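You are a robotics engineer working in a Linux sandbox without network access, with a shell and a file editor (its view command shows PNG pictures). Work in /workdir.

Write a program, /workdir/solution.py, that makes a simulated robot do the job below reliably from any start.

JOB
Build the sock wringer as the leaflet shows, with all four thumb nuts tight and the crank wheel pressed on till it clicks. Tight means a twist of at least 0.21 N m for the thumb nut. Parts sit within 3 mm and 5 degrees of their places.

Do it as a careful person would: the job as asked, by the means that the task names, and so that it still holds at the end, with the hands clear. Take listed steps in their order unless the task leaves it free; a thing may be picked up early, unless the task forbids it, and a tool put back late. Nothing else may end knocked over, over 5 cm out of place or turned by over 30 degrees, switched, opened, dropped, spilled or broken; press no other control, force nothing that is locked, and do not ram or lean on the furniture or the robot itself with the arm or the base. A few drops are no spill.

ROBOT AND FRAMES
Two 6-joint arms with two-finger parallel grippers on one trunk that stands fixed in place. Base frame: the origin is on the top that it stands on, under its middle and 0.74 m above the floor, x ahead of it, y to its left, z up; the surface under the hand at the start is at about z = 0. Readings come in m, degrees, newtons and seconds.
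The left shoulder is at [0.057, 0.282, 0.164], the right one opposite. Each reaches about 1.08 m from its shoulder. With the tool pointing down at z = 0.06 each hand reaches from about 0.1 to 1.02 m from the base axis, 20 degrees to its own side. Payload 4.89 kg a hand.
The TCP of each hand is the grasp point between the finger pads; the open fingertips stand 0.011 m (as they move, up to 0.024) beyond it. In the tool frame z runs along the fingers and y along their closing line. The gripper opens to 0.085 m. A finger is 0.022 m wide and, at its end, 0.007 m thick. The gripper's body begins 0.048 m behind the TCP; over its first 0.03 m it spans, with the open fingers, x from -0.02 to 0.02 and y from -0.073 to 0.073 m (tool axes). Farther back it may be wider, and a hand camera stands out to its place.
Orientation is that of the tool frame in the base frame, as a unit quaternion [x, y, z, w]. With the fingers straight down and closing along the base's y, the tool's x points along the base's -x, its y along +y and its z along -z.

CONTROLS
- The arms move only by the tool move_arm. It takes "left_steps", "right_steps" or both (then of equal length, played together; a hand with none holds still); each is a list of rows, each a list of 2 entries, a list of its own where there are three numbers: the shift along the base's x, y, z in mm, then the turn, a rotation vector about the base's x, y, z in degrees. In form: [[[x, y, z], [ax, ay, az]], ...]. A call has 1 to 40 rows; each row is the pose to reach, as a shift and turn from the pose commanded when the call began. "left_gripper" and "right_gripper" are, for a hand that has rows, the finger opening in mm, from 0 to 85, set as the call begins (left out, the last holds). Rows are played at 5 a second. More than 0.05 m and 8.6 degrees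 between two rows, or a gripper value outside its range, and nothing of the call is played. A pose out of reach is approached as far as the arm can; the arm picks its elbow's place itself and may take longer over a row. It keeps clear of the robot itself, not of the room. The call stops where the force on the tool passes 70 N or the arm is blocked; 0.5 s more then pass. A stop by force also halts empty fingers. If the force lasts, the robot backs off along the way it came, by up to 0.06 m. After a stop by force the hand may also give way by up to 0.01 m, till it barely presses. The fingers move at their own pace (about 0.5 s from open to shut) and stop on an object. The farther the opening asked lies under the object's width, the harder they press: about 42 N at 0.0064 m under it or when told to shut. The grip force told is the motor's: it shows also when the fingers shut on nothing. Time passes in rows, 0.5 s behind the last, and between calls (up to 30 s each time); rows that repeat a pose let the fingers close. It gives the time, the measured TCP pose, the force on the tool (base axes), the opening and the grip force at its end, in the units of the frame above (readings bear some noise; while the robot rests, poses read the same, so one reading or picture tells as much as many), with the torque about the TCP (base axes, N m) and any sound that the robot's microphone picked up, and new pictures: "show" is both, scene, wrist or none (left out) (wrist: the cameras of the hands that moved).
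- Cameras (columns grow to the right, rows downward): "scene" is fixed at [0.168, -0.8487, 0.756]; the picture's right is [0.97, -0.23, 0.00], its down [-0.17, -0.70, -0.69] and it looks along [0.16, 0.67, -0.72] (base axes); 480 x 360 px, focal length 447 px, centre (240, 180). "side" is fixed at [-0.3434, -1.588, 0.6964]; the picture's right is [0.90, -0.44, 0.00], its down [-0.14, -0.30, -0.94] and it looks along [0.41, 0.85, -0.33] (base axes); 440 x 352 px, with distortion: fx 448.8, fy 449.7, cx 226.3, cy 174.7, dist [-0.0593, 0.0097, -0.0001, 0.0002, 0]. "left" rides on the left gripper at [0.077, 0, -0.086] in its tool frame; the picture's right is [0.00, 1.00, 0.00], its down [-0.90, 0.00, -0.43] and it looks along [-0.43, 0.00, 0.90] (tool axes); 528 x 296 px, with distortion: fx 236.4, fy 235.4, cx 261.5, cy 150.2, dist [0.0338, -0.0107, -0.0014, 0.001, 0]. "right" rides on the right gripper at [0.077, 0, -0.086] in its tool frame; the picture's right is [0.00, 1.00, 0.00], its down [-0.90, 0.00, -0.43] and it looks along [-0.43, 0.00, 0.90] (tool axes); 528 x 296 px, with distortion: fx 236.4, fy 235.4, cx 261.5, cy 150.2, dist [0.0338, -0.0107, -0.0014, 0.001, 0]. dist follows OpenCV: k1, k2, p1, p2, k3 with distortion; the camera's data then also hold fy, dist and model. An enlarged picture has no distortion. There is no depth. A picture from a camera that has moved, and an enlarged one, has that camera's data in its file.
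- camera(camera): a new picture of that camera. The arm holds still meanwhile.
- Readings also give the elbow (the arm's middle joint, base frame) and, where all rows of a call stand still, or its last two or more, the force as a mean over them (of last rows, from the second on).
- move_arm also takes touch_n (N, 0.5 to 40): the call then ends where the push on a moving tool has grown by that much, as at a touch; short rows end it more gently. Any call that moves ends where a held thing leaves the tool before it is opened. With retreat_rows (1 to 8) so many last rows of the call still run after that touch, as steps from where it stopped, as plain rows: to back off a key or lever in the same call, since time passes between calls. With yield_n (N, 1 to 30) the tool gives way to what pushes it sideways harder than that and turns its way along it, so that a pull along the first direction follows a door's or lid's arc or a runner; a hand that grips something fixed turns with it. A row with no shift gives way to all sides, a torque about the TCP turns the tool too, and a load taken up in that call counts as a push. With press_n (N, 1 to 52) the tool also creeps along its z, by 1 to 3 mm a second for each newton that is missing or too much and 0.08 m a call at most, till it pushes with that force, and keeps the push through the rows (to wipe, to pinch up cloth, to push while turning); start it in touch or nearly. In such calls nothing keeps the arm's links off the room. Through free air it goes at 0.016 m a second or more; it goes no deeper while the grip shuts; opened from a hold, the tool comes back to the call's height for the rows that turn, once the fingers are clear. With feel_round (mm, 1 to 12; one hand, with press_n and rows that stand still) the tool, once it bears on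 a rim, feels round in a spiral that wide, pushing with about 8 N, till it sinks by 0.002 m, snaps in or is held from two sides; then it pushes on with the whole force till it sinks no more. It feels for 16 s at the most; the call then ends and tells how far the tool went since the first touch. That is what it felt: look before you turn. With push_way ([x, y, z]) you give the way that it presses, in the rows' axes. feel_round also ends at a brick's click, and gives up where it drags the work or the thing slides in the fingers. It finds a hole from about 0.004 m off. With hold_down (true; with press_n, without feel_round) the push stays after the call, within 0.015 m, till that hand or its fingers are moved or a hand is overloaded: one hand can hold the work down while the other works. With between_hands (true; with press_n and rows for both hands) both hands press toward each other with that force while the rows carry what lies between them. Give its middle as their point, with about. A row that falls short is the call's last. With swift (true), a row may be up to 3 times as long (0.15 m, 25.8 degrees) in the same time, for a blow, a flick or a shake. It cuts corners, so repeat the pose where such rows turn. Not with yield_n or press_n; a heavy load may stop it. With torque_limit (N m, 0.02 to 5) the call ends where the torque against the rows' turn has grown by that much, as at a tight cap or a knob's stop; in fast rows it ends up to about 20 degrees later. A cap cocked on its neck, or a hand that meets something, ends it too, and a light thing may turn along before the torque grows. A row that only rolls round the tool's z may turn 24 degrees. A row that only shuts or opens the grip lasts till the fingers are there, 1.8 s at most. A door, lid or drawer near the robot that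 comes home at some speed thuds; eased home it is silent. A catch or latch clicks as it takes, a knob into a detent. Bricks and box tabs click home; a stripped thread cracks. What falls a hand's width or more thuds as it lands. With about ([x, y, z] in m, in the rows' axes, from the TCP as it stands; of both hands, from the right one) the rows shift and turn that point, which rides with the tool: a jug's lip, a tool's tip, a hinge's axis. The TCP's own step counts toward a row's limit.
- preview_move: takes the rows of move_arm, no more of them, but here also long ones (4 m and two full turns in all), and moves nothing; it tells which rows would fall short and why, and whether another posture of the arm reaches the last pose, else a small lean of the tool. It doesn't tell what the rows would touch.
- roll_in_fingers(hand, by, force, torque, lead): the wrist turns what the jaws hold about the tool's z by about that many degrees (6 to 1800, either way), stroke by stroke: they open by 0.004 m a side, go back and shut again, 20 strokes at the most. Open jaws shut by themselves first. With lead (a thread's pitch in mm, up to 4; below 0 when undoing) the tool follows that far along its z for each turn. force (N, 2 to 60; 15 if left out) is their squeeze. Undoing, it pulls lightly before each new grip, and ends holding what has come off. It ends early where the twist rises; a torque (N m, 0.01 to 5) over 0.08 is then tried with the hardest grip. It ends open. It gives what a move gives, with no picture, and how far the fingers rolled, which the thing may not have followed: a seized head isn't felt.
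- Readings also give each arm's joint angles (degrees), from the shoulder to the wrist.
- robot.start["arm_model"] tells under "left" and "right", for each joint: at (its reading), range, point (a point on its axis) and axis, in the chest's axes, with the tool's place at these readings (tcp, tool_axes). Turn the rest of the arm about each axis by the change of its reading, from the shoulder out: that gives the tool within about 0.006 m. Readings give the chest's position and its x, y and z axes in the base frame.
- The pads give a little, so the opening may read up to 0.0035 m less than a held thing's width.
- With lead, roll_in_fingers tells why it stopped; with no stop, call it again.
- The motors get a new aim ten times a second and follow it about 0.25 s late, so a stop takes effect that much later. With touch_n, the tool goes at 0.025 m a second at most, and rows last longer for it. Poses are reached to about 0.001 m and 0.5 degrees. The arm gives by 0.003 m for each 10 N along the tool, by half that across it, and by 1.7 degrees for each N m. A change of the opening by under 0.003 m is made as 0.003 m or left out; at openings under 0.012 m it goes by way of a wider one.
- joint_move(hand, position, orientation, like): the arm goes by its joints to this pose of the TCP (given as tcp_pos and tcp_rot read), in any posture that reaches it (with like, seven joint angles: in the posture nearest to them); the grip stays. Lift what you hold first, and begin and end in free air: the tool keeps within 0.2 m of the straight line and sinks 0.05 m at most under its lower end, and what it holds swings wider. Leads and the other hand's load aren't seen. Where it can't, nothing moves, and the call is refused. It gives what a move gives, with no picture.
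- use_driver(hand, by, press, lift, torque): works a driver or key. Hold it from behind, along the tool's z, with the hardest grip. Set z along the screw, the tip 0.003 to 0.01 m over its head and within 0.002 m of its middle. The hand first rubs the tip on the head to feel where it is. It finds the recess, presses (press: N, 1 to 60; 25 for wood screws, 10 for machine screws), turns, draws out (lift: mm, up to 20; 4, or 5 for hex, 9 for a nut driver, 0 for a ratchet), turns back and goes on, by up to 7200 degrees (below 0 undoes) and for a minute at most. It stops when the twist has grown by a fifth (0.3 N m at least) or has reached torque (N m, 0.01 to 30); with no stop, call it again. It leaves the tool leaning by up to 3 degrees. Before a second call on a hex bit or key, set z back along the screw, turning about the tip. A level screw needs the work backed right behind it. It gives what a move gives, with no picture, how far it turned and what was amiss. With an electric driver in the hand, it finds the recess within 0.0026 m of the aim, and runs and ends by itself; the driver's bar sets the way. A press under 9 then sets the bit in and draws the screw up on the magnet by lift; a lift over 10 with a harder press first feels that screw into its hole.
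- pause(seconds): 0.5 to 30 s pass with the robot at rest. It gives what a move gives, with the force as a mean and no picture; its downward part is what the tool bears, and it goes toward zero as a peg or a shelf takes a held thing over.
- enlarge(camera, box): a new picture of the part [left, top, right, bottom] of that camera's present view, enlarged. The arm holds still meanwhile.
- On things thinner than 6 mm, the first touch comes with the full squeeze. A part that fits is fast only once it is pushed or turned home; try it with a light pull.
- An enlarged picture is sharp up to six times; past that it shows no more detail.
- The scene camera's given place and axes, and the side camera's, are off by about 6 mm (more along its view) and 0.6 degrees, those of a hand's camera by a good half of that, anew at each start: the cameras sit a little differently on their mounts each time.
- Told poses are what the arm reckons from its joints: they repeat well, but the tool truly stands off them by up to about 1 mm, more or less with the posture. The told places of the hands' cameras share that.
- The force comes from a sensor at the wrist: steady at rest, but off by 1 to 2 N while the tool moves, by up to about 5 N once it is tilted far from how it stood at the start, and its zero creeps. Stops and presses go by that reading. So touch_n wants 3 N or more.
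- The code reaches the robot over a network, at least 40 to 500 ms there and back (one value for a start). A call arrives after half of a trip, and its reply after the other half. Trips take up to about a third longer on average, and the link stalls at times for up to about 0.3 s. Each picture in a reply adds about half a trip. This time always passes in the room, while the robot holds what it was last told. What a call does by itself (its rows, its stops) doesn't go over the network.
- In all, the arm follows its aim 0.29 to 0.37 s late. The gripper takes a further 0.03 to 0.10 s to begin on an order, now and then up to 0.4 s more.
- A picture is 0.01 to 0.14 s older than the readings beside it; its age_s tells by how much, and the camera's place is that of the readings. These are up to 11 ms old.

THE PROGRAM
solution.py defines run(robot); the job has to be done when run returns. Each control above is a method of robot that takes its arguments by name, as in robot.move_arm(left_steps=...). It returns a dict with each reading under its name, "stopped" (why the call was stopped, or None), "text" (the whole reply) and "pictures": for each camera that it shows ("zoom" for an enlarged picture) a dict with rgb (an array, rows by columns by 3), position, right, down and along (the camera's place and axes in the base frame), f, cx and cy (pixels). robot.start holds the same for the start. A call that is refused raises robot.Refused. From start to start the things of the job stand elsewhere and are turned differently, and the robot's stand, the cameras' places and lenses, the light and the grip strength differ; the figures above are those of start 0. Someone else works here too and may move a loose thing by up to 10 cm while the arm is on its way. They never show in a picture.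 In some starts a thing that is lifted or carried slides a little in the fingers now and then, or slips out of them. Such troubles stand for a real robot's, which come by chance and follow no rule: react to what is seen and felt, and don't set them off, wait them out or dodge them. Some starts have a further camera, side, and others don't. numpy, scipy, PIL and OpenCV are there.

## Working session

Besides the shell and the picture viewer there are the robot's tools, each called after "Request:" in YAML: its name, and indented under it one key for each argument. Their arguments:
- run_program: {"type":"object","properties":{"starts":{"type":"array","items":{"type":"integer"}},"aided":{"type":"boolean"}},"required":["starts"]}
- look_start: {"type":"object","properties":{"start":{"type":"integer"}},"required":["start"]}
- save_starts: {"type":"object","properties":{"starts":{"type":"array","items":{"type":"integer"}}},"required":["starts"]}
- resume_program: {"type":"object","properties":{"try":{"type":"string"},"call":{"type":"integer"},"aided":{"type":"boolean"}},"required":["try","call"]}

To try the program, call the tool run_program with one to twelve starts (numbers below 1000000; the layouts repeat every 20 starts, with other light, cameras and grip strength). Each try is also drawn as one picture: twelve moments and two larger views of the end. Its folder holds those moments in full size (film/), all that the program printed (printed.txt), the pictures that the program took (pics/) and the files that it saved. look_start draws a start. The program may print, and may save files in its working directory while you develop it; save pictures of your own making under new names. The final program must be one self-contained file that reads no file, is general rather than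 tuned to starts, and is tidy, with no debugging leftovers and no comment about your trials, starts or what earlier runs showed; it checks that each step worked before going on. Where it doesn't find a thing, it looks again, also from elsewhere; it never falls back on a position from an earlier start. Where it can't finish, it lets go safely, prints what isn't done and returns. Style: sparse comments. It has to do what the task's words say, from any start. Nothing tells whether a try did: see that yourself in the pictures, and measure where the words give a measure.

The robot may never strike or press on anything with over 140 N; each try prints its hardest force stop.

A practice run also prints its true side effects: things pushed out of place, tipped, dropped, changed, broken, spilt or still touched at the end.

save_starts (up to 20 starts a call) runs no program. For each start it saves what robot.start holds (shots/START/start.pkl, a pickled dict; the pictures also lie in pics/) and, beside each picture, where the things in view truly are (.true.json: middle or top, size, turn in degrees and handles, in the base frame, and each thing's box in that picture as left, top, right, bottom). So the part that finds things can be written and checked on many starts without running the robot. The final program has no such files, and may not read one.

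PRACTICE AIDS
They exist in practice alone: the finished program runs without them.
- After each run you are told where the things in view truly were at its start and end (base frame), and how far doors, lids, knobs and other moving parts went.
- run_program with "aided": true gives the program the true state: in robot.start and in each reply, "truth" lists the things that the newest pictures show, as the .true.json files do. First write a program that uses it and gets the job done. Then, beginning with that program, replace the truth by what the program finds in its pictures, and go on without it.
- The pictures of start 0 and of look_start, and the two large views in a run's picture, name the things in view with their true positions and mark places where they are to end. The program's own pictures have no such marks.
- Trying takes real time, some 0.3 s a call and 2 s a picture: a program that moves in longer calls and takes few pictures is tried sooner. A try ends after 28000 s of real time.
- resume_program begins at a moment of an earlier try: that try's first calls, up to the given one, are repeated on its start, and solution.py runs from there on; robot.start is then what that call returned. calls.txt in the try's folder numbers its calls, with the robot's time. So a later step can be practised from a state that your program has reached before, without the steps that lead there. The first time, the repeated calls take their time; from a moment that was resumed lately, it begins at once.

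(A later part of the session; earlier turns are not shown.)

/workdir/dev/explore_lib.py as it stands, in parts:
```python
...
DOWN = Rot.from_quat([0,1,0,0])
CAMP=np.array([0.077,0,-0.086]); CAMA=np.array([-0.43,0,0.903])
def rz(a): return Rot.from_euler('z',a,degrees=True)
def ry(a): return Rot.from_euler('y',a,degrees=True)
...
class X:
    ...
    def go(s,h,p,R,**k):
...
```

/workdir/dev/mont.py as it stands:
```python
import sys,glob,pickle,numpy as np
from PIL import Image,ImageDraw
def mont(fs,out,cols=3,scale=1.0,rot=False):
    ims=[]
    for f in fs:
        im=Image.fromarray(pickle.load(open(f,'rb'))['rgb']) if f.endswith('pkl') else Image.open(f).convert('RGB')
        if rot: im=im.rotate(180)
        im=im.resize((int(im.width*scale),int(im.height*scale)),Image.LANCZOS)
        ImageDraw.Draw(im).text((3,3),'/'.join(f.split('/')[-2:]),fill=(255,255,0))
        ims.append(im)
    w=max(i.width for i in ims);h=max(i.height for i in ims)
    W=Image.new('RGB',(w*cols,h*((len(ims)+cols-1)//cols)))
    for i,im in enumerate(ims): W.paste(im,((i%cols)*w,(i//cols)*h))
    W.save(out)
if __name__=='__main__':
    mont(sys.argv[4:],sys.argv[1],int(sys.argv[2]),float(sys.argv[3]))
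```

View /workdir/pics/a.png

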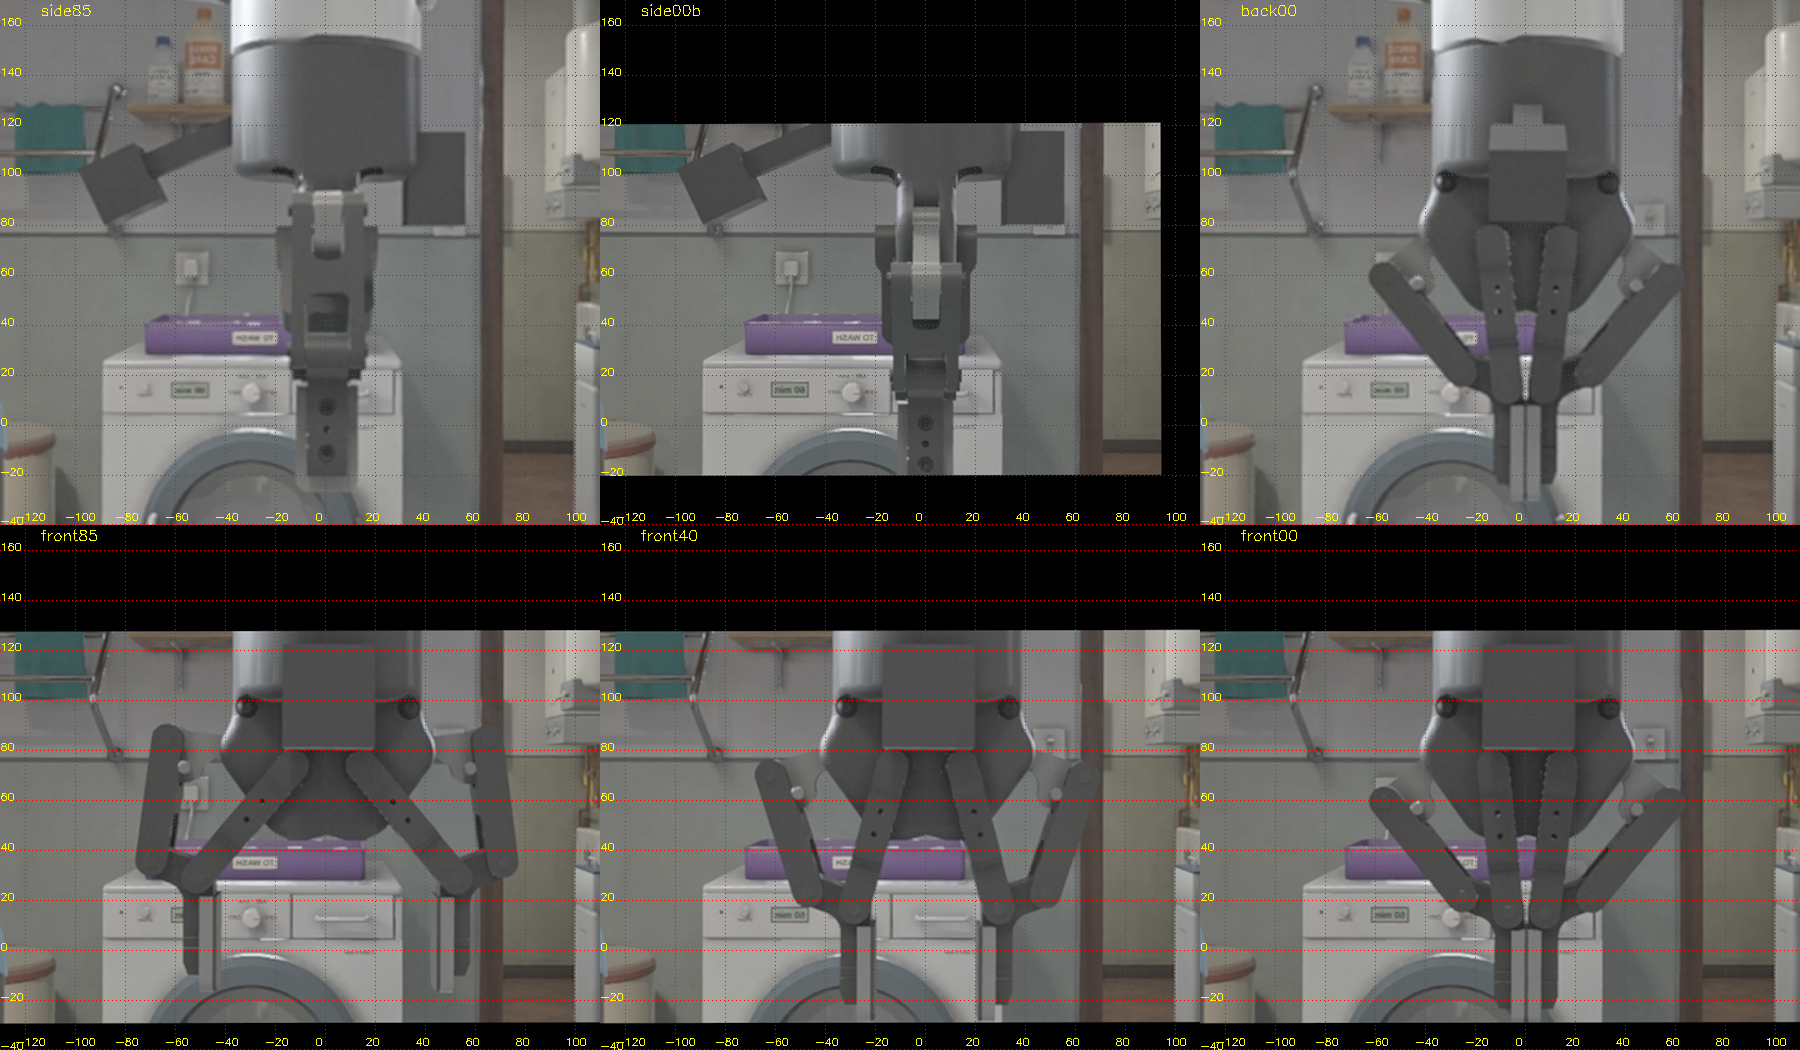

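View /workdir/pics/b.png

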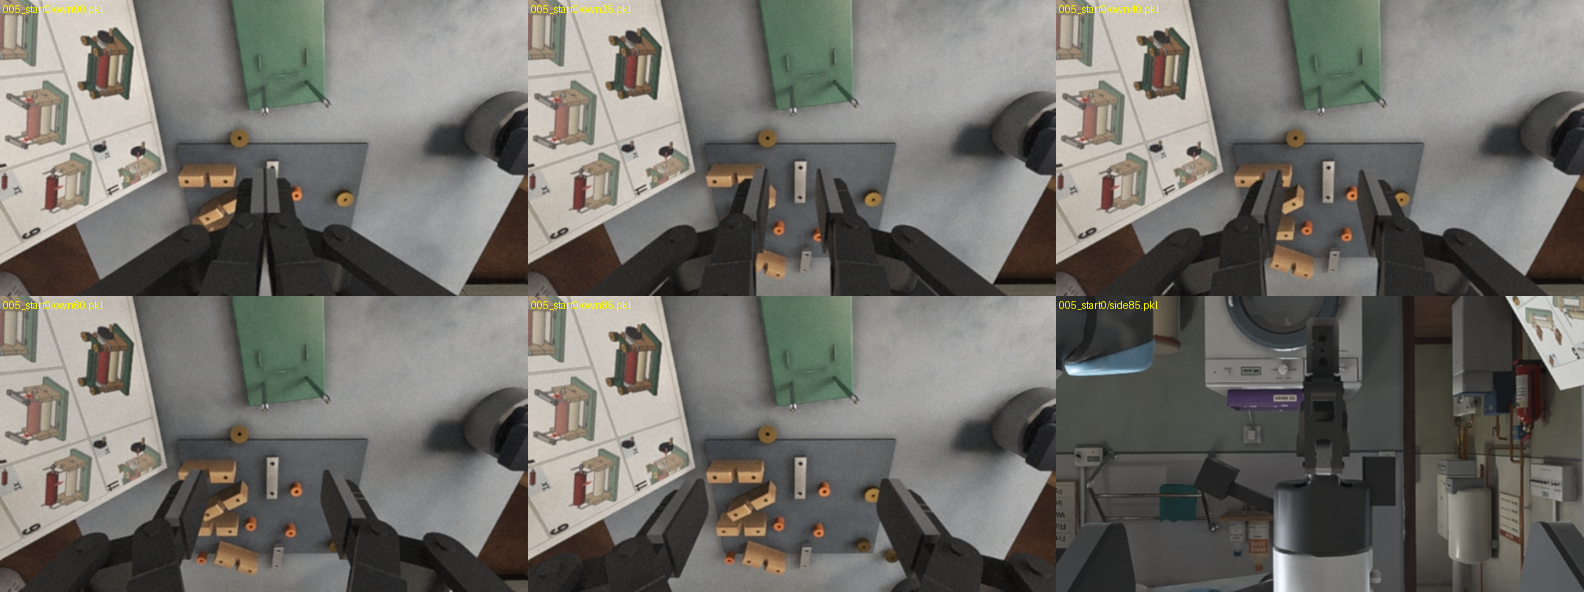

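```bash
cd /workdir
cat dev/explore_lib.py > solution.py; cat >> solution.py <<'E'
def run(robot):
    x=X(robot); t0=time.time()
    out=[]
    def survey(h,c,yaw=0):
        R=rz(yaw)*ry(12)*DOWN
        x.go(h,np.array(c)-R.apply(CAMP),R)
        r=x.go(h,np.array(c)-R.apply(CAMP),R)
        for j in range(2):
            for i in range(3):
                q=robot.enlarge(camera=h,box=[176*i,99*j,176*i+176,99*j+99])
                z=q['pictures']['zoom']; z['truth']=q.get('truth'); z['hand']=h; z['reading']={k:v for k,v in r.items() if k not in('pictures','truth','text')}
                out.append(z)
    for h in ('left','right'):
        p,R=x.cmd[h]; x.go(h,[p[0],p[1],max(p[2],0.36)],R)
    x.go('right',[0.4,-0.55,0.36],DOWN)
    survey('left',[0.42,0.22,0.45])
    survey('left',[0.19,0.17,0.45])
    x.go('left',[0.35,0.3,0.36],DOWN)
    x.go('left',[0.40,0.6,0.36],DOWN)
    survey('right',[0.42,-0.40,0.45])
    survey('right',[0.33,-0.10,0.45])
    pickle.dump(dict(views=out,start={k:v for k,v in robot.start.items()}),open('survey.pkl','wb'))
    print('real',time.time()-t0)
E
```

```text
(no output)
```

Request:
run_program:
  starts: [0,1,2,3]
  aided: true

```text
start 0: the program ran to its end; ended at 34 s after 37 calls; force stops 0; side effects: none; picture: runs/006_start0/film.png
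truly, at the start (base frame, m): wringer base middle [0.34, -0.141, 0.069], turned -83.0 degrees; bearing block middle [0.411, 0.268, 0.027], turned 64.0 degrees; rubber spring middle [0.31, 0.208, 0.016], turned 0.0 degrees; bearing block middle [0.445, 0.182, 0.027], turned -90.0 degrees; rubber spring middle [0.305, 0.116, 0.016], turned 79.0 degrees; bearing block middle [0.425, 0.131, 0.027], turned 120.0 degrees; rubber spring middle [0.382, 0.192, 0.016], turned 9.0 degrees; bearing block middle [0.445, 0.074, 0.027], turned -90.0 degrees; rubber spring middle [0.48, 0.279, 0.016], turned -107.0 degrees; keeper plate middle [0.332, 0.282, 0.013], turned -2.0 degrees; keeper plate middle [0.345, 0.095, 0.013], turned 0.0 degrees; lower roller middle [0.222, -0.425, 0.026], turned 180.0 degrees; drive roller middle [0.29, -0.433, 0.026], turned 180.0 degrees; top bridge middle [0.378, -0.425, 0.019], turned -90.0 degrees; drip tray middle [0.477, -0.385, 0.013], turned -90.0 degrees; thumb nut middle [0.223, 0.245, 0.016], turned -90.0 degrees
truly, at the end (base frame, m): wringer base middle [0.34, -0.141, 0.069], turned -83.0 degrees; bearing block middle [0.411, 0.268, 0.027], turned 64.0 degrees; rubber spring middle [0.31, 0.208, 0.016], turned 0.0 degrees; bearing block middle [0.445, 0.182, 0.027], turned -90.0 degrees; rubber spring middle [0.305, 0.116, 0.016], turned 79.0 degrees; bearing block middle [0.425, 0.131, 0.027], turned 120.0 degrees; rubber spring middle [0.382, 0.192, 0.016], turned 9.0 degrees; bearing block middle [0.445, 0.074, 0.027], turned -90.0 degrees; rubber spring middle [0.48, 0.279, 0.016], turned -107.0 degrees; keeper plate middle [0.332, 0.282, 0.013], turned -2.0 degrees; keeper plate middle [0.345, 0.095, 0.013], turned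 0.0 degrees; lower roller middle [0.222, -0.425, 0.026], turned 180.0 degrees; drive roller middle [0.29, -0.433, 0.026], turned 180.0 degrees; top bridge middle [0.378, -0.425, 0.019], turned -90.0 degrees; drip tray middle [0.477, -0.385, 0.013], turned -90.0 degrees; thumb nut middle [0.223, 0.245, 0.016], turned -90.0 degrees
real 33.610058307647705

start 1: the program ran to its end; ended at 26 s after 37 calls; force stops 0; side effects: none; picture: runs/006_start1/film.png
truly, at the start (base frame, m): wringer base middle [0.389, -0.146, 0.069], turned 89.0 degrees; bearing block middle [0.425, 0.279, 0.027], turned -128.0 degrees; rubber spring middle [0.293, 0.136, 0.016], turned -120.0 degrees; bearing block middle [0.457, 0.195, 0.027], turned -68.0 degrees; rubber spring middle [0.294, 0.186, 0.016], turned 93.0 degrees; bearing block middle [0.413, 0.132, 0.027], turned 106.0 degrees; rubber spring middle [0.362, 0.293, 0.008], turned -178.0 degrees; bearing block middle [0.445, 0.074, 0.027], turned -90.0 degrees; rubber spring middle [0.33, 0.012, 0.008], turned 8.0 degrees; keeper plate middle [0.319, 0.264, 0.013], turned -5.0 degrees; keeper plate middle [0.345, 0.095, 0.013], turned 0.0 degrees; lower roller middle [0.222, -0.425, 0.026], turned 180.0 degrees; drive roller middle [0.29, -0.433, 0.026], turned 180.0 degrees; top bridge middle [0.378, -0.425, 0.019], turned -90.0 degrees; drip tray middle [0.477, -0.385, 0.013], turned -90.0 degrees; thumb nut middle [0.05, 0.129, 0.008], turned 19.0 degrees
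truly, at the end (base frame, m): wringer base middle [0.389, -0.146, 0.069], turned 89.0 degrees; bearing block middle [0.425, 0.279, 0.027], turned -128.0 degrees; rubber spring middle [0.293, 0.136, 0.016], turned -120.0 degrees; bearing block middle [0.457, 0.195, 0.027], turned -68.0 degrees; rubber spring middle [0.294, 0.186, 0.016], turned 93.0 degrees; bearing block middle [0.413, 0.132, 0.027], turned 106.0 degrees; rubber spring middle [0.362, 0.293, 0.008], turned -178.0 degrees; bearing block middle [0.445, 0.074, 0.027], turned -90.0 degrees; rubber spring middle [0.33, 0.012, 0.008], turned 8.0 degrees; keeper plate middle [0.319, 0.264, 0.013], turned -5.0 degrees; keeper plate middle [0.345, 0.095, 0.013], turned 0.0 degrees; lower roller middle [0.222, -0.425, 0.026], turned 180.0 degrees; drive roller middle [0.29, -0.433, 0.026], turned 180.0 degrees; top bridge middle [0.378, -0.425, 0.019], turned -90.0 degrees; drip tray middle [0.477, -0.385, 0.013], turned -90.0 degrees; thumb nut middle [0.05, 0.129, 0.008], turned 19.0 degrees
real 28.677117586135864

start 2: the program ran to its end; ended at 24 s after 37 calls; force stops 0; side effects: none; picture: runs/006_start2/film.png
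truly, at the start (base frame, m): wringer base middle [0.396, -0.067, 0.069], turned 90.0 degrees; bearing block middle [0.39, 0.393, 0.025], turned 160.0 degrees; rubber spring middle [0.318, 0.378, 0.016], turned -180.0 degrees; bearing block middle [0.464, 0.407, 0.009], turned -79.0 degrees; rubber spring middle [0.432, 0.263, 0.016], turned -10.0 degrees; bearing block middle [0.445, 0.228, 0.027], turned -90.0 degrees; rubber spring middle [0.353, 0.261, 0.016], turned 102.0 degrees; bearing block middle [0.421, 0.147, 0.027], turned -42.0 degrees; rubber spring middle [0.306, 0.245, 0.016], turned 141.0 degrees; keeper plate middle [0.311, 0.333, 0.013], turned -72.0 degrees; keeper plate middle [0.345, 0.195, 0.013], turned 0.0 degrees; lower roller middle [0.222, -0.325, 0.026], turned 180.0 degrees; drive roller middle [0.29, -0.333, 0.026], turned 180.0 degrees; top bridge middle [0.378, -0.325, 0.019], turned -90.0 degrees; drip tray middle [0.509, -0.316, 0.013], turned -10.0 degrees; thumb nut middle [0.228, 0.356, 0.016], turned 26.0 degrees
truly, at the end (base frame, m): wringer base middle [0.396, -0.067, 0.069], turned 90.0 degrees; bearing block middle [0.39, 0.393, 0.025], turned 160.0 degrees; rubber spring middle [0.318, 0.378, 0.016], turned -180.0 degrees; bearing block middle [0.464, 0.407, 0.009], turned -79.0 degrees; rubber spring middle [0.432, 0.263, 0.016], turned -10.0 degrees; bearing block middle [0.445, 0.228, 0.027], turned -90.0 degrees; rubber spring middle [0.353, 0.261, 0.016], turned 102.0 degrees; bearing block middle [0.421, 0.147, 0.027], turned -42.0 degrees; rubber spring middle [0.306, 0.245, 0.016], turned 141.0 degrees; keeper plate middle [0.311, 0.333, 0.013], turned -72.0 degrees; keeper plate middle [0.345, 0.195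, 0.013], turned 0.0 degrees; lower roller middle [0.222, -0.325, 0.026], turned 180.0 degrees; drive roller middle [0.29, -0.333, 0.026], turned 180.0 degrees; top bridge middle [0.378, -0.325, 0.019], turned -90.0 degrees; drip tray middle [0.509, -0.316, 0.013], turned -10.0 degrees; thumb nut middle [0.228, 0.356, 0.016], turned 26.0 degrees
real 27.22132158279419

start 3: the program ran to its end; ended at 26 s after 37 calls; force stops 0; side effects: none; picture: runs/006_start3/film.png
truly, at the start (base frame, m): wringer base middle [0.38, -0.153, 0.069], turned 118.0 degrees; bearing block middle [0.486, 0.26, 0.027], turned -169.0 degrees; rubber spring middle [0.45, 0.016, 0.008], turned 176.0 degrees; bearing block middle [0.445, 0.182, 0.027], turned -90.0 degrees; rubber spring middle [0.282, 0.235, 0.016], turned -112.0 degrees; bearing block middle [0.445, 0.128, 0.027], turned -90.0 degrees; rubber spring middle [0.417, 0.031, 0.016], turned 101.0 degrees; bearing block middle [0.445, 0.074, 0.027], turned -90.0 degrees; rubber spring middle [0.383, 0.294, 0.008], turned 176.0 degrees; keeper plate middle [0.357, 0.19, 0.013], turned 19.0 degrees; keeper plate middle [0.345, 0.095, 0.013], turned 0.0 degrees; lower roller middle [0.222, -0.425, 0.026], turned -180.0 degrees; drive roller middle [0.29, -0.433, 0.026], turned -180.0 degrees; top bridge middle [0.378, -0.425, 0.019], turned -90.0 degrees; drip tray middle [0.477, -0.385, 0.013], turned -90.0 degrees; thumb nut middle [0.223, 0.245, 0.016], turned -90.0 degrees
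truly, at the end (base frame, m): wringer base middle [0.38, -0.153, 0.069], turned 118.0 degrees; bearing block middle [0.486, 0.26, 0.027], turned -169.0 degrees; rubber spring middle [0.45, 0.016, 0.008], turned 176.0 degrees; bearing block middle [0.445, 0.182, 0.027], turned -90.0 degrees; rubber spring middle [0.282, 0.235, 0.016], turned -112.0 degrees; bearing block middle [0.445, 0.128, 0.027], turned -90.0 degrees; rubber spring middle [0.417, 0.031, 0.016], turned 101.0 degrees; bearing block middle [0.445, 0.074, 0.027], turned -90.0 degrees; rubber spring middle [0.383, 0.294, 0.008], turned 176.0 degrees; keeper plate middle [0.357, 0.19, 0.013], turned 19.0 degrees; keeper plate middle [0.345, 0.095, 0.013], turned 0.0 degrees; lower roller middle [0.222, -0.425, 0.026], turned -180.0 degrees; drive roller middle [0.29, -0.433, 0.026], turned -180.0 degrees; top bridge middle [0.378, -0.425, 0.019], turned -90.0 degrees; drip tray middle [0.477, -0.385, 0.013], turned -90.0 degrees; thumb nut middle [0.223, 0.245, 0.016], turned -90.0 degrees
real 29.0720636844635
```

```bash
cd /workdir; ls -la --time-style=full-iso runs/*/survey.pkl; df -h . | tail -1
```

```text
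-rw-r--r-- 1 agent agent 13254418 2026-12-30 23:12:16.390646840 +0000 runs/006_start0/survey.pkl
-rw-r--r-- 1 agent agent 13254818 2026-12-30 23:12:11.530646662 +0000 runs/006_start1/survey.pkl
-rw-r--r-- 1 agent agent 13254419 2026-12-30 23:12:08.110646537 +0000 runs/006_start2/survey.pkl
-rw-r--r-- 1 agent agent 13254414 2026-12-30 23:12:11.550646663 +0000 runs/006_start3/survey.pkl
/dev/vda        252G  1.6G   80G   2% /
```

Request:
run_program:
  starts: [4,5,6,7,8,9,10,11,12,13,14,15]
  aided: true

```text
start 4: the program ran to its end; ended at 41 s after 37 calls; force stops 0; side effects: none; picture: runs/007_start4/film.png
truly, at the start (base frame, m): wringer base middle [0.35, -0.035, 0.069], turned -80.0 degrees; bearing block middle [0.501, 0.378, 0.026], turned -62.0 degrees; rubber spring middle [0.246, 0.351, 0.016], turned -38.0 degrees; bearing block middle [0.391, 0.377, 0.027], turned 141.0 degrees; rubber spring middle [0.377, 0.281, 0.016], turned -84.0 degrees; bearing block middle [0.499, 0.283, 0.026], turned 59.0 degrees; rubber spring middle [0.374, 0.11, 0.008], turned 10.0 degrees; bearing block middle [0.443, 0.141, 0.027], turned -130.0 degrees; rubber spring middle [0.306, 0.281, 0.016], turned 14.0 degrees; keeper plate middle [0.314, 0.374, 0.013], turned -167.0 degrees; keeper plate middle [0.345, 0.195, 0.013], turned 0.0 degrees; lower roller middle [0.222, -0.325, 0.026], turned 180.0 degrees; drive roller middle [0.29, -0.333, 0.026], turned 180.0 degrees; top bridge middle [0.378, -0.325, 0.019], turned -90.0 degrees; drip tray middle [0.477, -0.285, 0.013], turned -90.0 degrees; thumb nut middle [0.187, 0.355, 0.011], turned 138.0 degrees
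truly, at the end (base frame, m): wringer base middle [0.35, -0.035, 0.069], turned -80.0 degrees; bearing block middle [0.501, 0.378, 0.026], turned -62.0 degrees; rubber spring middle [0.246, 0.351, 0.016], turned -38.0 degrees; bearing block middle [0.391, 0.377, 0.027], turned 141.0 degrees; rubber spring middle [0.377, 0.281, 0.016], turned -84.0 degrees; bearing block middle [0.499, 0.283, 0.026], turned 59.0 degrees; rubber spring middle [0.374, 0.11, 0.008], turned 10.0 degrees; bearing block middle [0.443, 0.141, 0.027], turned -130.0 degrees; rubber spring middle [0.306, 0.281, 0.016], turned 14.0 degrees; keeper plate middle [0.314, 0.374, 0.013], turned -167.0 degrees; keeper plate middle [0.345, 0.195, 0.013], turned 0.0 degrees; lower roller middle [0.222, -0.325, 0.026], turned 180.0 degrees; drive roller middle [0.29, -0.333, 0.026], turned 180.0 degrees; top bridge middle [0.378, -0.325, 0.019], turned -90.0 degrees; drip tray middle [0.477, -0.285, 0.013], turned -90.0 degrees; thumb nut middle [0.187, 0.355, 0.011], turned 138.0 degrees
real 57.56312012672424

start 5: the program ran to its end; ended at 28 s after 37 calls; force stops 0; side effects: none; picture: runs/007_start5/film.png
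truly, at the start (base frame, m): wringer base middle [0.345, -0.13, 0.069], turned -90.0 degrees; bearing block middle [0.445, 0.236, 0.027], turned -90.0 degrees; rubber spring middle [0.325, 0.161, 0.016], turned -154.0 degrees; bearing block middle [0.396, 0.18, 0.027], turned -96.0 degrees; rubber spring middle [0.362, 0.221, 0.016], turned -149.0 degrees; bearing block middle [0.443, 0.117, 0.027], turned 77.0 degrees; rubber spring middle [0.325, 0.213, 0.016], turned -85.0 degrees; bearing block middle [0.469, 0.031, 0.027], turned -132.0 degrees; rubber spring middle [0.273, 0.236, 0.016], turned -104.0 degrees; keeper plate middle [0.395, 0.286, 0.012], turned 115.0 degrees; keeper plate middle [0.345, 0.095, 0.013], turned 0.0 degrees; lower roller middle [0.222, -0.425, 0.026], turned 180.0 degrees; drive roller middle [0.29, -0.433, 0.026], turned 180.0 degrees; top bridge middle [0.378, -0.425, 0.019], turned -90.0 degrees; drip tray middle [0.477, -0.385, 0.013], turned -90.0 degrees; thumb nut middle [0.049, 0.215, 0.008], turned 7.0 degrees
truly, at the end (base frame, m): wringer base middle [0.345, -0.13, 0.069], turned -90.0 degrees; bearing block middle [0.445, 0.236, 0.027], turned -90.0 degrees; rubber spring middle [0.325, 0.161, 0.016], turned -154.0 degrees; bearing block middle [0.396, 0.18, 0.027], turned -96.0 degrees; rubber spring middle [0.362, 0.221, 0.016], turned -149.0 degrees; bearing block middle [0.443, 0.117, 0.027], turned 77.0 degrees; rubber spring middle [0.325, 0.213, 0.016], turned -85.0 degrees; bearing block middle [0.469, 0.031, 0.027], turned -132.0 degrees; rubber spring middle [0.273, 0.236, 0.016], turned -104.0 degrees; keeper plate middle [0.395, 0.286, 0.012], turned 115.0 degrees; keeper plate middle [0.345, 0.095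, 0.013], turned 0.0 degrees; lower roller middle [0.222, -0.425, 0.026], turned 180.0 degrees; drive roller middle [0.29, -0.433, 0.026], turned 180.0 degrees; top bridge middle [0.378, -0.425, 0.019], turned -90.0 degrees; drip tray middle [0.477, -0.385, 0.013], turned -90.0 degrees; thumb nut middle [0.049, 0.215, 0.008], turned 7.0 degrees
real 38.97161889076233

start 6: the program ran to its end; ended at 24 s after 37 calls; force stops 0; side effects: none; picture: runs/007_start6/film.png
truly, at the start (base frame, m): wringer base middle [0.342, -0.099, 0.069], turned -89.0 degrees; bearing block middle [0.532, 0.283, 0.009], turned 179.0 degrees; rubber spring middle [0.379, 0.152, 0.016], turned -154.0 degrees; bearing block middle [0.445, 0.182, 0.027], turned -90.0 degrees; rubber spring middle [0.275, 0.276, 0.016], turned -121.0 degrees; bearing block middle [0.445, 0.128, 0.027], turned -90.0 degrees; rubber spring middle [0.38, 0.294, 0.008], turned 4.0 degrees; bearing block middle [0.463, 0.038, 0.027], turned 90.0 degrees; rubber spring middle [0.284, 0.223, 0.016], turned 63.0 degrees; keeper plate middle [0.36, 0.218, 0.013], turned 26.0 degrees; keeper plate middle [0.345, 0.095, 0.013], turned 0.0 degrees; lower roller middle [0.222, -0.425, 0.026], turned 180.0 degrees; drive roller middle [0.29, -0.433, 0.026], turned 180.0 degrees; top bridge middle [0.378, -0.425, 0.019], turned -90.0 degrees; drip tray middle [0.477, -0.385, 0.013], turned -90.0 degrees; thumb nut middle [0.125, 0.284, 0.008], turned 104.0 degrees
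truly, at the end (base frame, m): wringer base middle [0.342, -0.099, 0.069], turned -89.0 degrees; bearing block middle [0.532, 0.283, 0.009], turned 179.0 degrees; rubber spring middle [0.379, 0.152, 0.016], turned -154.0 degrees; bearing block middle [0.445, 0.182, 0.027], turned -90.0 degrees; rubber spring middle [0.275, 0.276, 0.016], turned -121.0 degrees; bearing block middle [0.445, 0.128, 0.027], turned -90.0 degrees; rubber spring middle [0.38, 0.294, 0.008], turned 4.0 degrees; bearing block middle [0.463, 0.038, 0.027], turned 90.0 degrees; rubber spring middle [0.284, 0.223, 0.016], turned 63.0 degrees; keeper plate middle [0.36, 0.218, 0.013], turned 26.0 degrees; keeper plate middle [0.345, 0.095, 0.013], turned 0.0 degrees; lower roller middle [0.222, -0.425, 0.026], turned 180.0 degrees; drive roller middle [0.29, -0.433, 0.026], turned 180.0 degrees; top bridge middle [0.378, -0.425, 0.019], turned -90.0 degrees; drip tray middle [0.477, -0.385, 0.013], turned -90.0 degrees; thumb nut middle [0.125, 0.284, 0.008], turned 104.0 degrees
real 40.6102454662323

start 7: the program ran to its end; ended at 23 s after 37 calls; force stops 0; side effects: none; picture: runs/007_start7/film.png
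truly, at the start (base frame, m): wringer base middle [0.394, -0.117, 0.069], turned -116.0 degrees; bearing block middle [0.492, 0.253, 0.027], turned 74.0 degrees; rubber spring middle [0.279, 0.242, 0.016], turned -90.0 degrees; bearing block middle [0.41, 0.192, 0.027], turned 86.0 degrees; rubber spring middle [0.279, 0.184, 0.016], turned -90.0 degrees; bearing block middle [0.417, 0.131, 0.027], turned -71.0 degrees; rubber spring middle [0.423, 0.25, 0.016], turned -101.0 degrees; bearing block middle [0.445, 0.074, 0.027], turned -90.0 degrees; rubber spring middle [0.402, 0.041, 0.016], turned -161.0 degrees; keeper plate middle [0.252, 0.29, 0.01], turned 78.0 degrees; keeper plate middle [0.345, 0.095, 0.013], turned 0.0 degrees; lower roller middle [0.222, -0.425, 0.026], turned -180.0 degrees; drive roller middle [0.29, -0.433, 0.026], turned -180.0 degrees; top bridge middle [0.378, -0.425, 0.019], turned -90.0 degrees; drip tray middle [0.477, -0.385, 0.013], turned -90.0 degrees; thumb nut middle [0.234, 0.232, 0.016], turned 103.0 degrees
truly, at the end (base frame, m): wringer base middle [0.394, -0.117, 0.069], turned -116.0 degrees; bearing block middle [0.492, 0.253, 0.027], turned 74.0 degrees; rubber spring middle [0.279, 0.242, 0.016], turned -90.0 degrees; bearing block middle [0.41, 0.192, 0.027], turned 86.0 degrees; rubber spring middle [0.279, 0.184, 0.016], turned -90.0 degrees; bearing block middle [0.417, 0.131, 0.027], turned -71.0 degrees; rubber spring middle [0.423, 0.25, 0.016], turned -101.0 degrees; bearing block middle [0.445, 0.074, 0.027], turned -90.0 degrees; rubber spring middle [0.402, 0.041, 0.016], turned -161.0 degrees; keeper plate middle [0.252, 0.29, 0.01], turned 78.0 degrees; keeper plate middle [0.345, 0.095,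 0.013], turned 0.0 degrees; lower roller middle [0.222, -0.425, 0.026], turned -180.0 degrees; drive roller middle [0.29, -0.433, 0.026], turned -180.0 degrees; top bridge middle [0.378, -0.425, 0.019], turned -90.0 degrees; drip tray middle [0.477, -0.385, 0.013], turned -90.0 degrees; thumb nut middle [0.234, 0.232, 0.016], turned 103.0 degrees
real 40.12536573410034

start 8: the program ran to its end; ended at 21 s after 37 calls; force stops 0; side effects: none; picture: runs/007_start8/film.png
truly, at the start (base frame, m): wringer base middle [0.368, -0.097, 0.069], turned 69.0 degrees; bearing block middle [0.453, 0.321, 0.027], turned -97.0 degrees; rubber spring middle [0.301, 0.317, 0.016], turned 118.0 degrees; bearing block middle [0.417, 0.227, 0.027], turned 83.0 degrees; rubber spring middle [0.493, 0.254, 0.016], turned 164.0 degrees; bearing block middle [0.445, 0.178, 0.027], turned -90.0 degrees; rubber spring middle [0.483, 0.071, 0.008], turned 144.0 degrees; bearing block middle [0.422, 0.081, 0.027], turned 139.0 degrees; rubber spring middle [0.279, 0.118, 0.016], turned -90.0 degrees; keeper plate middle [0.322, 0.235, 0.013], turned -104.0 degrees; keeper plate middle [0.345, 0.145, 0.013], turned 0.0 degrees; lower roller middle [0.222, -0.375, 0.026], turned 180.0 degrees; drive roller middle [0.29, -0.383, 0.026], turned 180.0 degrees; top bridge middle [0.378, -0.375, 0.019], turned -90.0 degrees; drip tray middle [0.477, -0.335, 0.013], turned -90.0 degrees; thumb nut middle [0.241, 0.287, 0.016], turned 66.0 degrees
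truly, at the end (base frame, m): wringer base middle [0.368, -0.097, 0.069], turned 69.0 degrees; bearing block middle [0.453, 0.321, 0.027], turned -97.0 degrees; rubber spring middle [0.301, 0.317, 0.016], turned 118.0 degrees; bearing block middle [0.417, 0.227, 0.027], turned 83.0 degrees; rubber spring middle [0.493, 0.254, 0.016], turned 164.0 degrees; bearing block middle [0.445, 0.178, 0.027], turned -90.0 degrees; rubber spring middle [0.483, 0.071, 0.008], turned 144.0 degrees; bearing block middle [0.422, 0.081, 0.027], turned 139.0 degrees; rubber spring middle [0.279, 0.118, 0.016], turned -90.0 degrees; keeper plate middle [0.322, 0.235, 0.013], turned -104.0 degrees; keeper plate middle [0.345, 0.145, 0.013], turned 0.0 degrees; lower roller middle [0.222, -0.375, 0.026], turned 180.0 degrees; drive roller middle [0.29, -0.383, 0.026], turned 180.0 degrees; top bridge middle [0.378, -0.375, 0.019], turned -90.0 degrees; drip tray middle [0.477, -0.335, 0.013], turned -90.0 degrees; thumb nut middle [0.241, 0.287, 0.016], turned 66.0 degrees
real 36.11616563796997

start 9: the program ran to its end; ended at 27 s after 37 calls; force stops 0; side effects: none; picture: runs/007_start9/film.png
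truly, at the start (base frame, m): wringer base middle [0.345, -0.03, 0.069], turned -90.0 degrees; bearing block middle [0.445, 0.336, 0.027], turned -90.0 degrees; rubber spring middle [0.296, 0.259, 0.016], turned -11.0 degrees; bearing block middle [0.445, 0.282, 0.027], turned -90.0 degrees; rubber spring middle [0.403, 0.375, 0.016], turned 102.0 degrees; bearing block middle [0.445, 0.228, 0.027], turned -90.0 degrees; rubber spring middle [0.461, 0.114, 0.008], turned -4.0 degrees; bearing block middle [0.429, 0.147, 0.027], turned 8.0 degrees; rubber spring middle [0.279, 0.168, 0.016], turned -90.0 degrees; keeper plate middle [0.362, 0.306, 0.013], turned -27.0 degrees; keeper plate middle [0.345, 0.195, 0.013], turned 0.0 degrees; lower roller middle [0.222, -0.325, 0.026], turned 180.0 degrees; drive roller middle [0.29, -0.333, 0.026], turned 180.0 degrees; top bridge middle [0.378, -0.325, 0.019], turned -90.0 degrees; drip tray middle [0.512, -0.32, 0.013], turned -167.0 degrees; thumb nut middle [0.189, 0.379, 0.012], turned -94.0 degrees
truly, at the end (base frame, m): wringer base middle [0.345, -0.03, 0.069], turned -90.0 degrees; bearing block middle [0.445, 0.336, 0.027], turned -90.0 degrees; rubber spring middle [0.296, 0.259, 0.016], turned -11.0 degrees; bearing block middle [0.445, 0.282, 0.027], turned -90.0 degrees; rubber spring middle [0.403, 0.375, 0.016], turned 102.0 degrees; bearing block middle [0.445, 0.228, 0.027], turned -90.0 degrees; rubber spring middle [0.461, 0.114, 0.008], turned -4.0 degrees; bearing block middle [0.429, 0.147, 0.027], turned 8.0 degrees; rubber spring middle [0.279, 0.168, 0.016], turned -90.0 degrees; keeper plate middle [0.362, 0.306, 0.013], turned -27.0 degrees; keeper plate middle [0.345, 0.195, 0.013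], turned 0.0 degrees; lower roller middle [0.222, -0.325, 0.026], turned 180.0 degrees; drive roller middle [0.29, -0.333, 0.026], turned 180.0 degrees; top bridge middle [0.378, -0.325, 0.019], turned -90.0 degrees; drip tray middle [0.512, -0.32, 0.013], turned -167.0 degrees; thumb nut middle [0.189, 0.379, 0.012], turned -94.0 degrees
real 44.551069021224976

start 10: the program ran to its end; ended at 36 s after 37 calls; force stops 0; side effects: none; picture: runs/007_start10/film.png
truly, at the start (base frame, m): wringer base middle [0.399, -0.151, 0.069], turned -99.0 degrees; bearing block middle [0.44, 0.205, 0.027], turned -5.0 degrees; rubber spring middle [0.489, 0.036, 0.016], turned -20.0 degrees; bearing block middle [0.435, 0.276, 0.027], turned 100.0 degrees; rubber spring middle [0.279, 0.184, 0.016], turned -90.0 degrees; bearing block middle [0.445, 0.128, 0.027], turned -90.0 degrees; rubber spring middle [0.279, 0.126, 0.016], turned -90.0 degrees; bearing block middle [0.403, 0.037, 0.027], turned -175.0 degrees; rubber spring middle [0.279, 0.068, 0.016], turned -90.0 degrees; keeper plate middle [0.369, 0.2, 0.013], turned 137.0 degrees; keeper plate middle [0.345, 0.095, 0.013], turned 0.0 degrees; lower roller middle [0.222, -0.425, 0.026], turned -180.0 degrees; drive roller middle [0.29, -0.433, 0.026], turned -180.0 degrees; top bridge middle [0.378, -0.425, 0.019], turned -90.0 degrees; drip tray middle [0.477, -0.385, 0.013], turned -90.0 degrees; thumb nut middle [0.226, 0.279, 0.016], turned 79.0 degrees
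truly, at the end (base frame, m): wringer base middle [0.399, -0.151, 0.069], turned -99.0 degrees; bearing block middle [0.44, 0.205, 0.027], turned -5.0 degrees; rubber spring middle [0.489, 0.036, 0.016], turned -20.0 degrees; bearing block middle [0.435, 0.276, 0.027], turned 100.0 degrees; rubber spring middle [0.279, 0.184, 0.016], turned -90.0 degrees; bearing block middle [0.445, 0.128, 0.027], turned -90.0 degrees; rubber spring middle [0.279, 0.126, 0.016], turned -90.0 degrees; bearing block middle [0.403, 0.037, 0.027], turned -175.0 degrees; rubber spring middle [0.279, 0.068, 0.016], turned -90.0 degrees; keeper plate middle [0.369, 0.2, 0.013], turned 137.0 degrees; keeper plate middle [0.345, 0.095, 0.013], turned 0.0 degrees; lower roller middle [0.222, -0.425, 0.026], turned -180.0 degrees; drive roller middle [0.29, -0.433, 0.026], turned -180.0 degrees; top bridge middle [0.378, -0.425, 0.019], turned -90.0 degrees; drip tray middle [0.477, -0.385, 0.013], turned -90.0 degrees; thumb nut middle [0.226, 0.279, 0.016], turned 79.0 degrees
real 45.41090512275696

start 11: the program ran to its end; ended at 27 s after 37 calls; force stops 0; side effects: none; picture: runs/007_start11/film.png
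truly, at the start (base frame, m): wringer base middle [0.39, -0.14, 0.069], turned 55.0 degrees; bearing block middle [0.463, 0.001, 0.009], turned 101.0 degrees; rubber spring middle [0.431, 0.238, 0.016], turned -91.0 degrees; bearing block middle [0.445, 0.182, 0.027], turned -90.0 degrees; rubber spring middle [0.379, 0.156, 0.016], turned -2.0 degrees; bearing block middle [0.455, 0.147, 0.027], turned 90.0 degrees; rubber spring middle [0.488, 0.077, 0.016], turned -143.0 degrees; bearing block middle [0.378, 0.315, 0.009], turned -18.0 degrees; rubber spring middle [0.378, 0.01, 0.008], turned 4.0 degrees; keeper plate middle [0.471, 0.279, 0.013], turned 165.0 degrees; keeper plate middle [0.345, 0.095, 0.013], turned 0.0 degrees; lower roller middle [0.222, -0.425, 0.026], turned 180.0 degrees; drive roller middle [0.29, -0.433, 0.026], turned 180.0 degrees; top bridge middle [0.378, -0.425, 0.019], turned -90.0 degrees; drip tray middle [0.477, -0.385, 0.013], turned -90.0 degrees; thumb nut middle [0.161, 0.275, 0.008], turned -18.0 degrees
truly, at the end (base frame, m): wringer base middle [0.39, -0.14, 0.069], turned 55.0 degrees; bearing block middle [0.463, 0.001, 0.009], turned 101.0 degrees; rubber spring middle [0.431, 0.238, 0.016], turned -91.0 degrees; bearing block middle [0.445, 0.182, 0.027], turned -90.0 degrees; rubber spring middle [0.379, 0.156, 0.016], turned -2.0 degrees; bearing block middle [0.455, 0.147, 0.027], turned 90.0 degrees; rubber spring middle [0.488, 0.077, 0.016], turned -143.0 degrees; bearing block middle [0.378, 0.315, 0.009], turned -18.0 degrees; rubber spring middle [0.378, 0.01, 0.008], turned 4.0 degrees; keeper plate middle [0.471, 0.279, 0.013], turned 165.0 degrees; keeper plate middle [0.345, 0.095, 0.013],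 turned 0.0 degrees; lower roller middle [0.222, -0.425, 0.026], turned 180.0 degrees; drive roller middle [0.29, -0.433, 0.026], turned 180.0 degrees; top bridge middle [0.378, -0.425, 0.019], turned -90.0 degrees; drip tray middle [0.477, -0.385, 0.013], turned -90.0 degrees; thumb nut middle [0.161, 0.275, 0.008], turned -18.0 degrees
real 43.76771879196167

start 12: the program ran to its end; ended at 36 s after 37 calls; force stops 0; side effects: none; picture: runs/007_start12/film.png
truly, at the start (base frame, m): wringer base middle [0.342, 0.017, 0.069], turned -92.0 degrees; bearing block middle [0.485, 0.437, 0.026], turned 160.0 degrees; rubber spring middle [0.366, 0.169, 0.011], turned -173.0 degrees; bearing block middle [0.471, 0.338, 0.027], turned 95.0 degrees; rubber spring middle [0.236, 0.439, 0.008], turned 80.0 degrees; bearing block middle [0.445, 0.278, 0.027], turned -90.0 degrees; rubber spring middle [0.344, 0.372, 0.016], turned 151.0 degrees; bearing block middle [0.444, 0.175, 0.026], turned 149.0 degrees; rubber spring middle [0.406, 0.247, 0.016], turned 174.0 degrees; keeper plate middle [0.31, 0.315, 0.013], turned -180.0 degrees; keeper plate middle [0.345, 0.245, 0.013], turned 0.0 degrees; lower roller middle [0.222, -0.275, 0.026], turned 180.0 degrees; drive roller middle [0.29, -0.283, 0.026], turned 180.0 degrees; top bridge middle [0.378, -0.275, 0.019], turned -90.0 degrees; drip tray middle [0.477, -0.235, 0.013], turned -90.0 degrees; thumb nut middle [0.223, 0.395, 0.016], turned -90.0 degrees
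truly, at the end (base frame, m): wringer base middle [0.342, 0.017, 0.069], turned -92.0 degrees; bearing block middle [0.485, 0.437, 0.026], turned 160.0 degrees; rubber spring middle [0.366, 0.169, 0.011], turned -173.0 degrees; bearing block middle [0.471, 0.338, 0.027], turned 95.0 degrees; rubber spring middle [0.236, 0.439, 0.008], turned 80.0 degrees; bearing block middle [0.445, 0.278, 0.027], turned -90.0 degrees; rubber spring middle [0.344, 0.372, 0.016], turned 151.0 degrees; bearing block middle [0.444, 0.175, 0.026], turned 149.0 degrees; rubber spring middle [0.406, 0.247, 0.016], turned 174.0 degrees; keeper plate middle [0.31, 0.315, 0.013], turned -180.0 degrees; keeper plate middle [0.345, 0.245, 0.013], turned 0.0 degrees; lower roller middle [0.222, -0.275, 0.026], turned 180.0 degrees; drive roller middle [0.29, -0.283, 0.026], turned 180.0 degrees; top bridge middle [0.378, -0.275, 0.019], turned -90.0 degrees; drip tray middle [0.477, -0.235, 0.013], turned -90.0 degrees; thumb nut middle [0.223, 0.395, 0.016], turned -90.0 degrees
real 51.82392334938049

start 13: the program ran to its end; ended at 23 s after 37 calls; force stops 0; side effects: none; picture: runs/007_start13/film.png
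truly, at the start (base frame, m): wringer base middle [0.377, -0.132, 0.069], turned -97.0 degrees; bearing block middle [0.41, 0.243, 0.027], turned -143.0 degrees; rubber spring middle [0.341, 0.177, 0.016], turned -56.0 degrees; bearing block middle [0.445, 0.182, 0.027], turned -90.0 degrees; rubber spring middle [0.343, 0.297, 0.008], turned -180.0 degrees; bearing block middle [0.445, 0.128, 0.027], turned -90.0 degrees; rubber spring middle [0.333, 0.234, 0.016], turned -29.0 degrees; bearing block middle [0.448, 0.064, 0.027], turned -2.0 degrees; rubber spring middle [0.279, 0.068, 0.016], turned -90.0 degrees; keeper plate middle [0.473, 0.277, 0.013], turned 6.0 degrees; keeper plate middle [0.345, 0.095, 0.013], turned 0.0 degrees; lower roller middle [0.222, -0.425, 0.026], turned 180.0 degrees; drive roller middle [0.29, -0.433, 0.026], turned 180.0 degrees; top bridge middle [0.378, -0.425, 0.019], turned -90.0 degrees; drip tray middle [0.477, -0.385, 0.013], turned -90.0 degrees; thumb nut middle [0.155, 0.265, 0.008], turned 167.0 degrees
truly, at the end (base frame, m): wringer base middle [0.377, -0.132, 0.069], turned -97.0 degrees; bearing block middle [0.41, 0.243, 0.027], turned -143.0 degrees; rubber spring middle [0.341, 0.177, 0.016], turned -56.0 degrees; bearing block middle [0.445, 0.182, 0.027], turned -90.0 degrees; rubber spring middle [0.343, 0.297, 0.008], turned -180.0 degrees; bearing block middle [0.445, 0.128, 0.027], turned -90.0 degrees; rubber spring middle [0.333, 0.234, 0.016], turned -29.0 degrees; bearing block middle [0.448, 0.064, 0.027], turned -2.0 degrees; rubber spring middle [0.279, 0.068, 0.016], turned -90.0 degrees; keeper plate middle [0.473, 0.277, 0.013], turned 6.0 degrees; keeper plate middle [0.345, 0.095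, 0.013], turned 0.0 degrees; lower roller middle [0.222, -0.425, 0.026], turned 180.0 degrees; drive roller middle [0.29, -0.433, 0.026], turned 180.0 degrees; top bridge middle [0.378, -0.425, 0.019], turned -90.0 degrees; drip tray middle [0.477, -0.385, 0.013], turned -90.0 degrees; thumb nut middle [0.155, 0.265, 0.008], turned 167.0 degrees
real 33.53359842300415

start 14: the program ran to its end; ended at 30 s after 37 calls; force stops 0; side effects: none; picture: runs/007_start14/film.png
truly, at the start (base frame, m): wringer base middle [0.345, -0.03, 0.069], turned -90.0 degrees; bearing block middle [0.464, 0.364, 0.027], turned 120.0 degrees; rubber spring middle [0.4, 0.389, 0.008], turned -5.0 degrees; bearing block middle [0.445, 0.282, 0.027], turned -90.0 degrees; rubber spring middle [0.285, 0.333, 0.016], turned 172.0 degrees; bearing block middle [0.445, 0.228, 0.027], turned -90.0 degrees; rubber spring middle [0.405, 0.114, 0.008], turned 1.0 degrees; bearing block middle [0.445, 0.174, 0.027], turned -90.0 degrees; rubber spring middle [0.33, 0.278, 0.016], turned 176.0 degrees; keeper plate middle [0.371, 0.341, 0.013], turned -95.0 degrees; keeper plate middle [0.345, 0.195, 0.013], turned 0.0 degrees; lower roller middle [0.222, -0.325, 0.026], turned 180.0 degrees; drive roller middle [0.29, -0.333, 0.026], turned 180.0 degrees; top bridge middle [0.378, -0.325, 0.019], turned -90.0 degrees; drip tray middle [0.477, -0.285, 0.013], turned -90.0 degrees; thumb nut middle [0.236, 0.366, 0.016], turned 16.0 degrees
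truly, at the end (base frame, m): wringer base middle [0.345, -0.03, 0.069], turned -90.0 degrees; bearing block middle [0.464, 0.364, 0.027], turned 120.0 degrees; rubber spring middle [0.4, 0.389, 0.008], turned -5.0 degrees; bearing block middle [0.445, 0.282, 0.027], turned -90.0 degrees; rubber spring middle [0.285, 0.333, 0.016], turned 172.0 degrees; bearing block middle [0.445, 0.228, 0.027], turned -90.0 degrees; rubber spring middle [0.405, 0.114, 0.008], turned 1.0 degrees; bearing block middle [0.445, 0.174, 0.027], turned -90.0 degrees; rubber spring middle [0.33, 0.278, 0.016], turned 176.0 degrees; keeper plate middle [0.371, 0.341, 0.013], turned -95.0 degrees; keeper plate middle [0.345, 0.195, 0.013], turned 0.0 degrees; lower roller middle [0.222, -0.325, 0.026], turned 180.0 degrees; drive roller middle [0.29, -0.333, 0.026], turned 180.0 degrees; top bridge middle [0.378, -0.325, 0.019], turned -90.0 degrees; drip tray middle [0.477, -0.285, 0.013], turned -90.0 degrees; thumb nut middle [0.236, 0.366, 0.016], turned 16.0 degrees
real 40.23655462265015

start 15: the program ran to its end; ended at 25 s after 37 calls; force stops 0; side effects: none; picture: runs/007_start15/film.png
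truly, at the start (base frame, m): wringer base middle [0.365, -0.114, 0.069], turned -4.0 degrees; bearing block middle [0.45, 0.268, 0.027], turned -178.0 degrees; rubber spring middle [0.388, 0.296, 0.008], turned 175.0 degrees; bearing block middle [0.268, 0.291, 0.025], turned -177.0 degrees; rubber spring middle [0.202, 0.289, 0.008], turned -76.0 degrees; bearing block middle [0.49, 0.164, 0.027], turned 135.0 degrees; rubber spring middle [0.306, 0.126, 0.016], turned -61.0 degrees; bearing block middle [0.474, 0.042, 0.027], turned 150.0 degrees; rubber spring middle [0.313, 0.229, 0.016], turned 96.0 degrees; keeper plate middle [0.405, 0.135, 0.013], turned -156.0 degrees; keeper plate middle [0.345, 0.095, 0.013], turned 0.0 degrees; lower roller middle [0.222, -0.425, 0.026], turned 180.0 degrees; drive roller middle [0.29, -0.433, 0.026], turned 180.0 degrees; top bridge middle [0.378, -0.425, 0.019], turned -90.0 degrees; drip tray middle [0.477, -0.385, 0.013], turned -90.0 degrees; thumb nut middle [0.064, 0.25, 0.008], turned 124.0 degrees
truly, at the end (base frame, m): wringer base middle [0.365, -0.114, 0.069], turned -4.0 degrees; bearing block middle [0.45, 0.268, 0.027], turned -178.0 degrees; rubber spring middle [0.388, 0.296, 0.008], turned 175.0 degrees; bearing block middle [0.268, 0.291, 0.025], turned -177.0 degrees; rubber spring middle [0.202, 0.289, 0.008], turned -76.0 degrees; bearing block middle [0.49, 0.164, 0.027], turned 135.0 degrees; rubber spring middle [0.306, 0.126, 0.016], turned -61.0 degrees; bearing block middle [0.474, 0.042, 0.027], turned 150.0 degrees; rubber spring middle [0.313, 0.229, 0.016], turned 96.0 degrees; keeper plate middle [0.405, 0.135, 0.013], turned -156.0 degrees; keeper plate middle [0.345, 0.095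, 0.013], turned 0.0 degrees; lower roller middle [0.222, -0.425, 0.026], turned 180.0 degrees; drive roller middle [0.29, -0.433, 0.026], turned 180.0 degrees; top bridge middle [0.378, -0.425, 0.019], turned -90.0 degrees; drip tray middle [0.477, -0.385, 0.013], turned -90.0 degrees; thumb nut middle [0.064, 0.25, 0.008], turned 124.0 degrees
real 40.99856925010681
```

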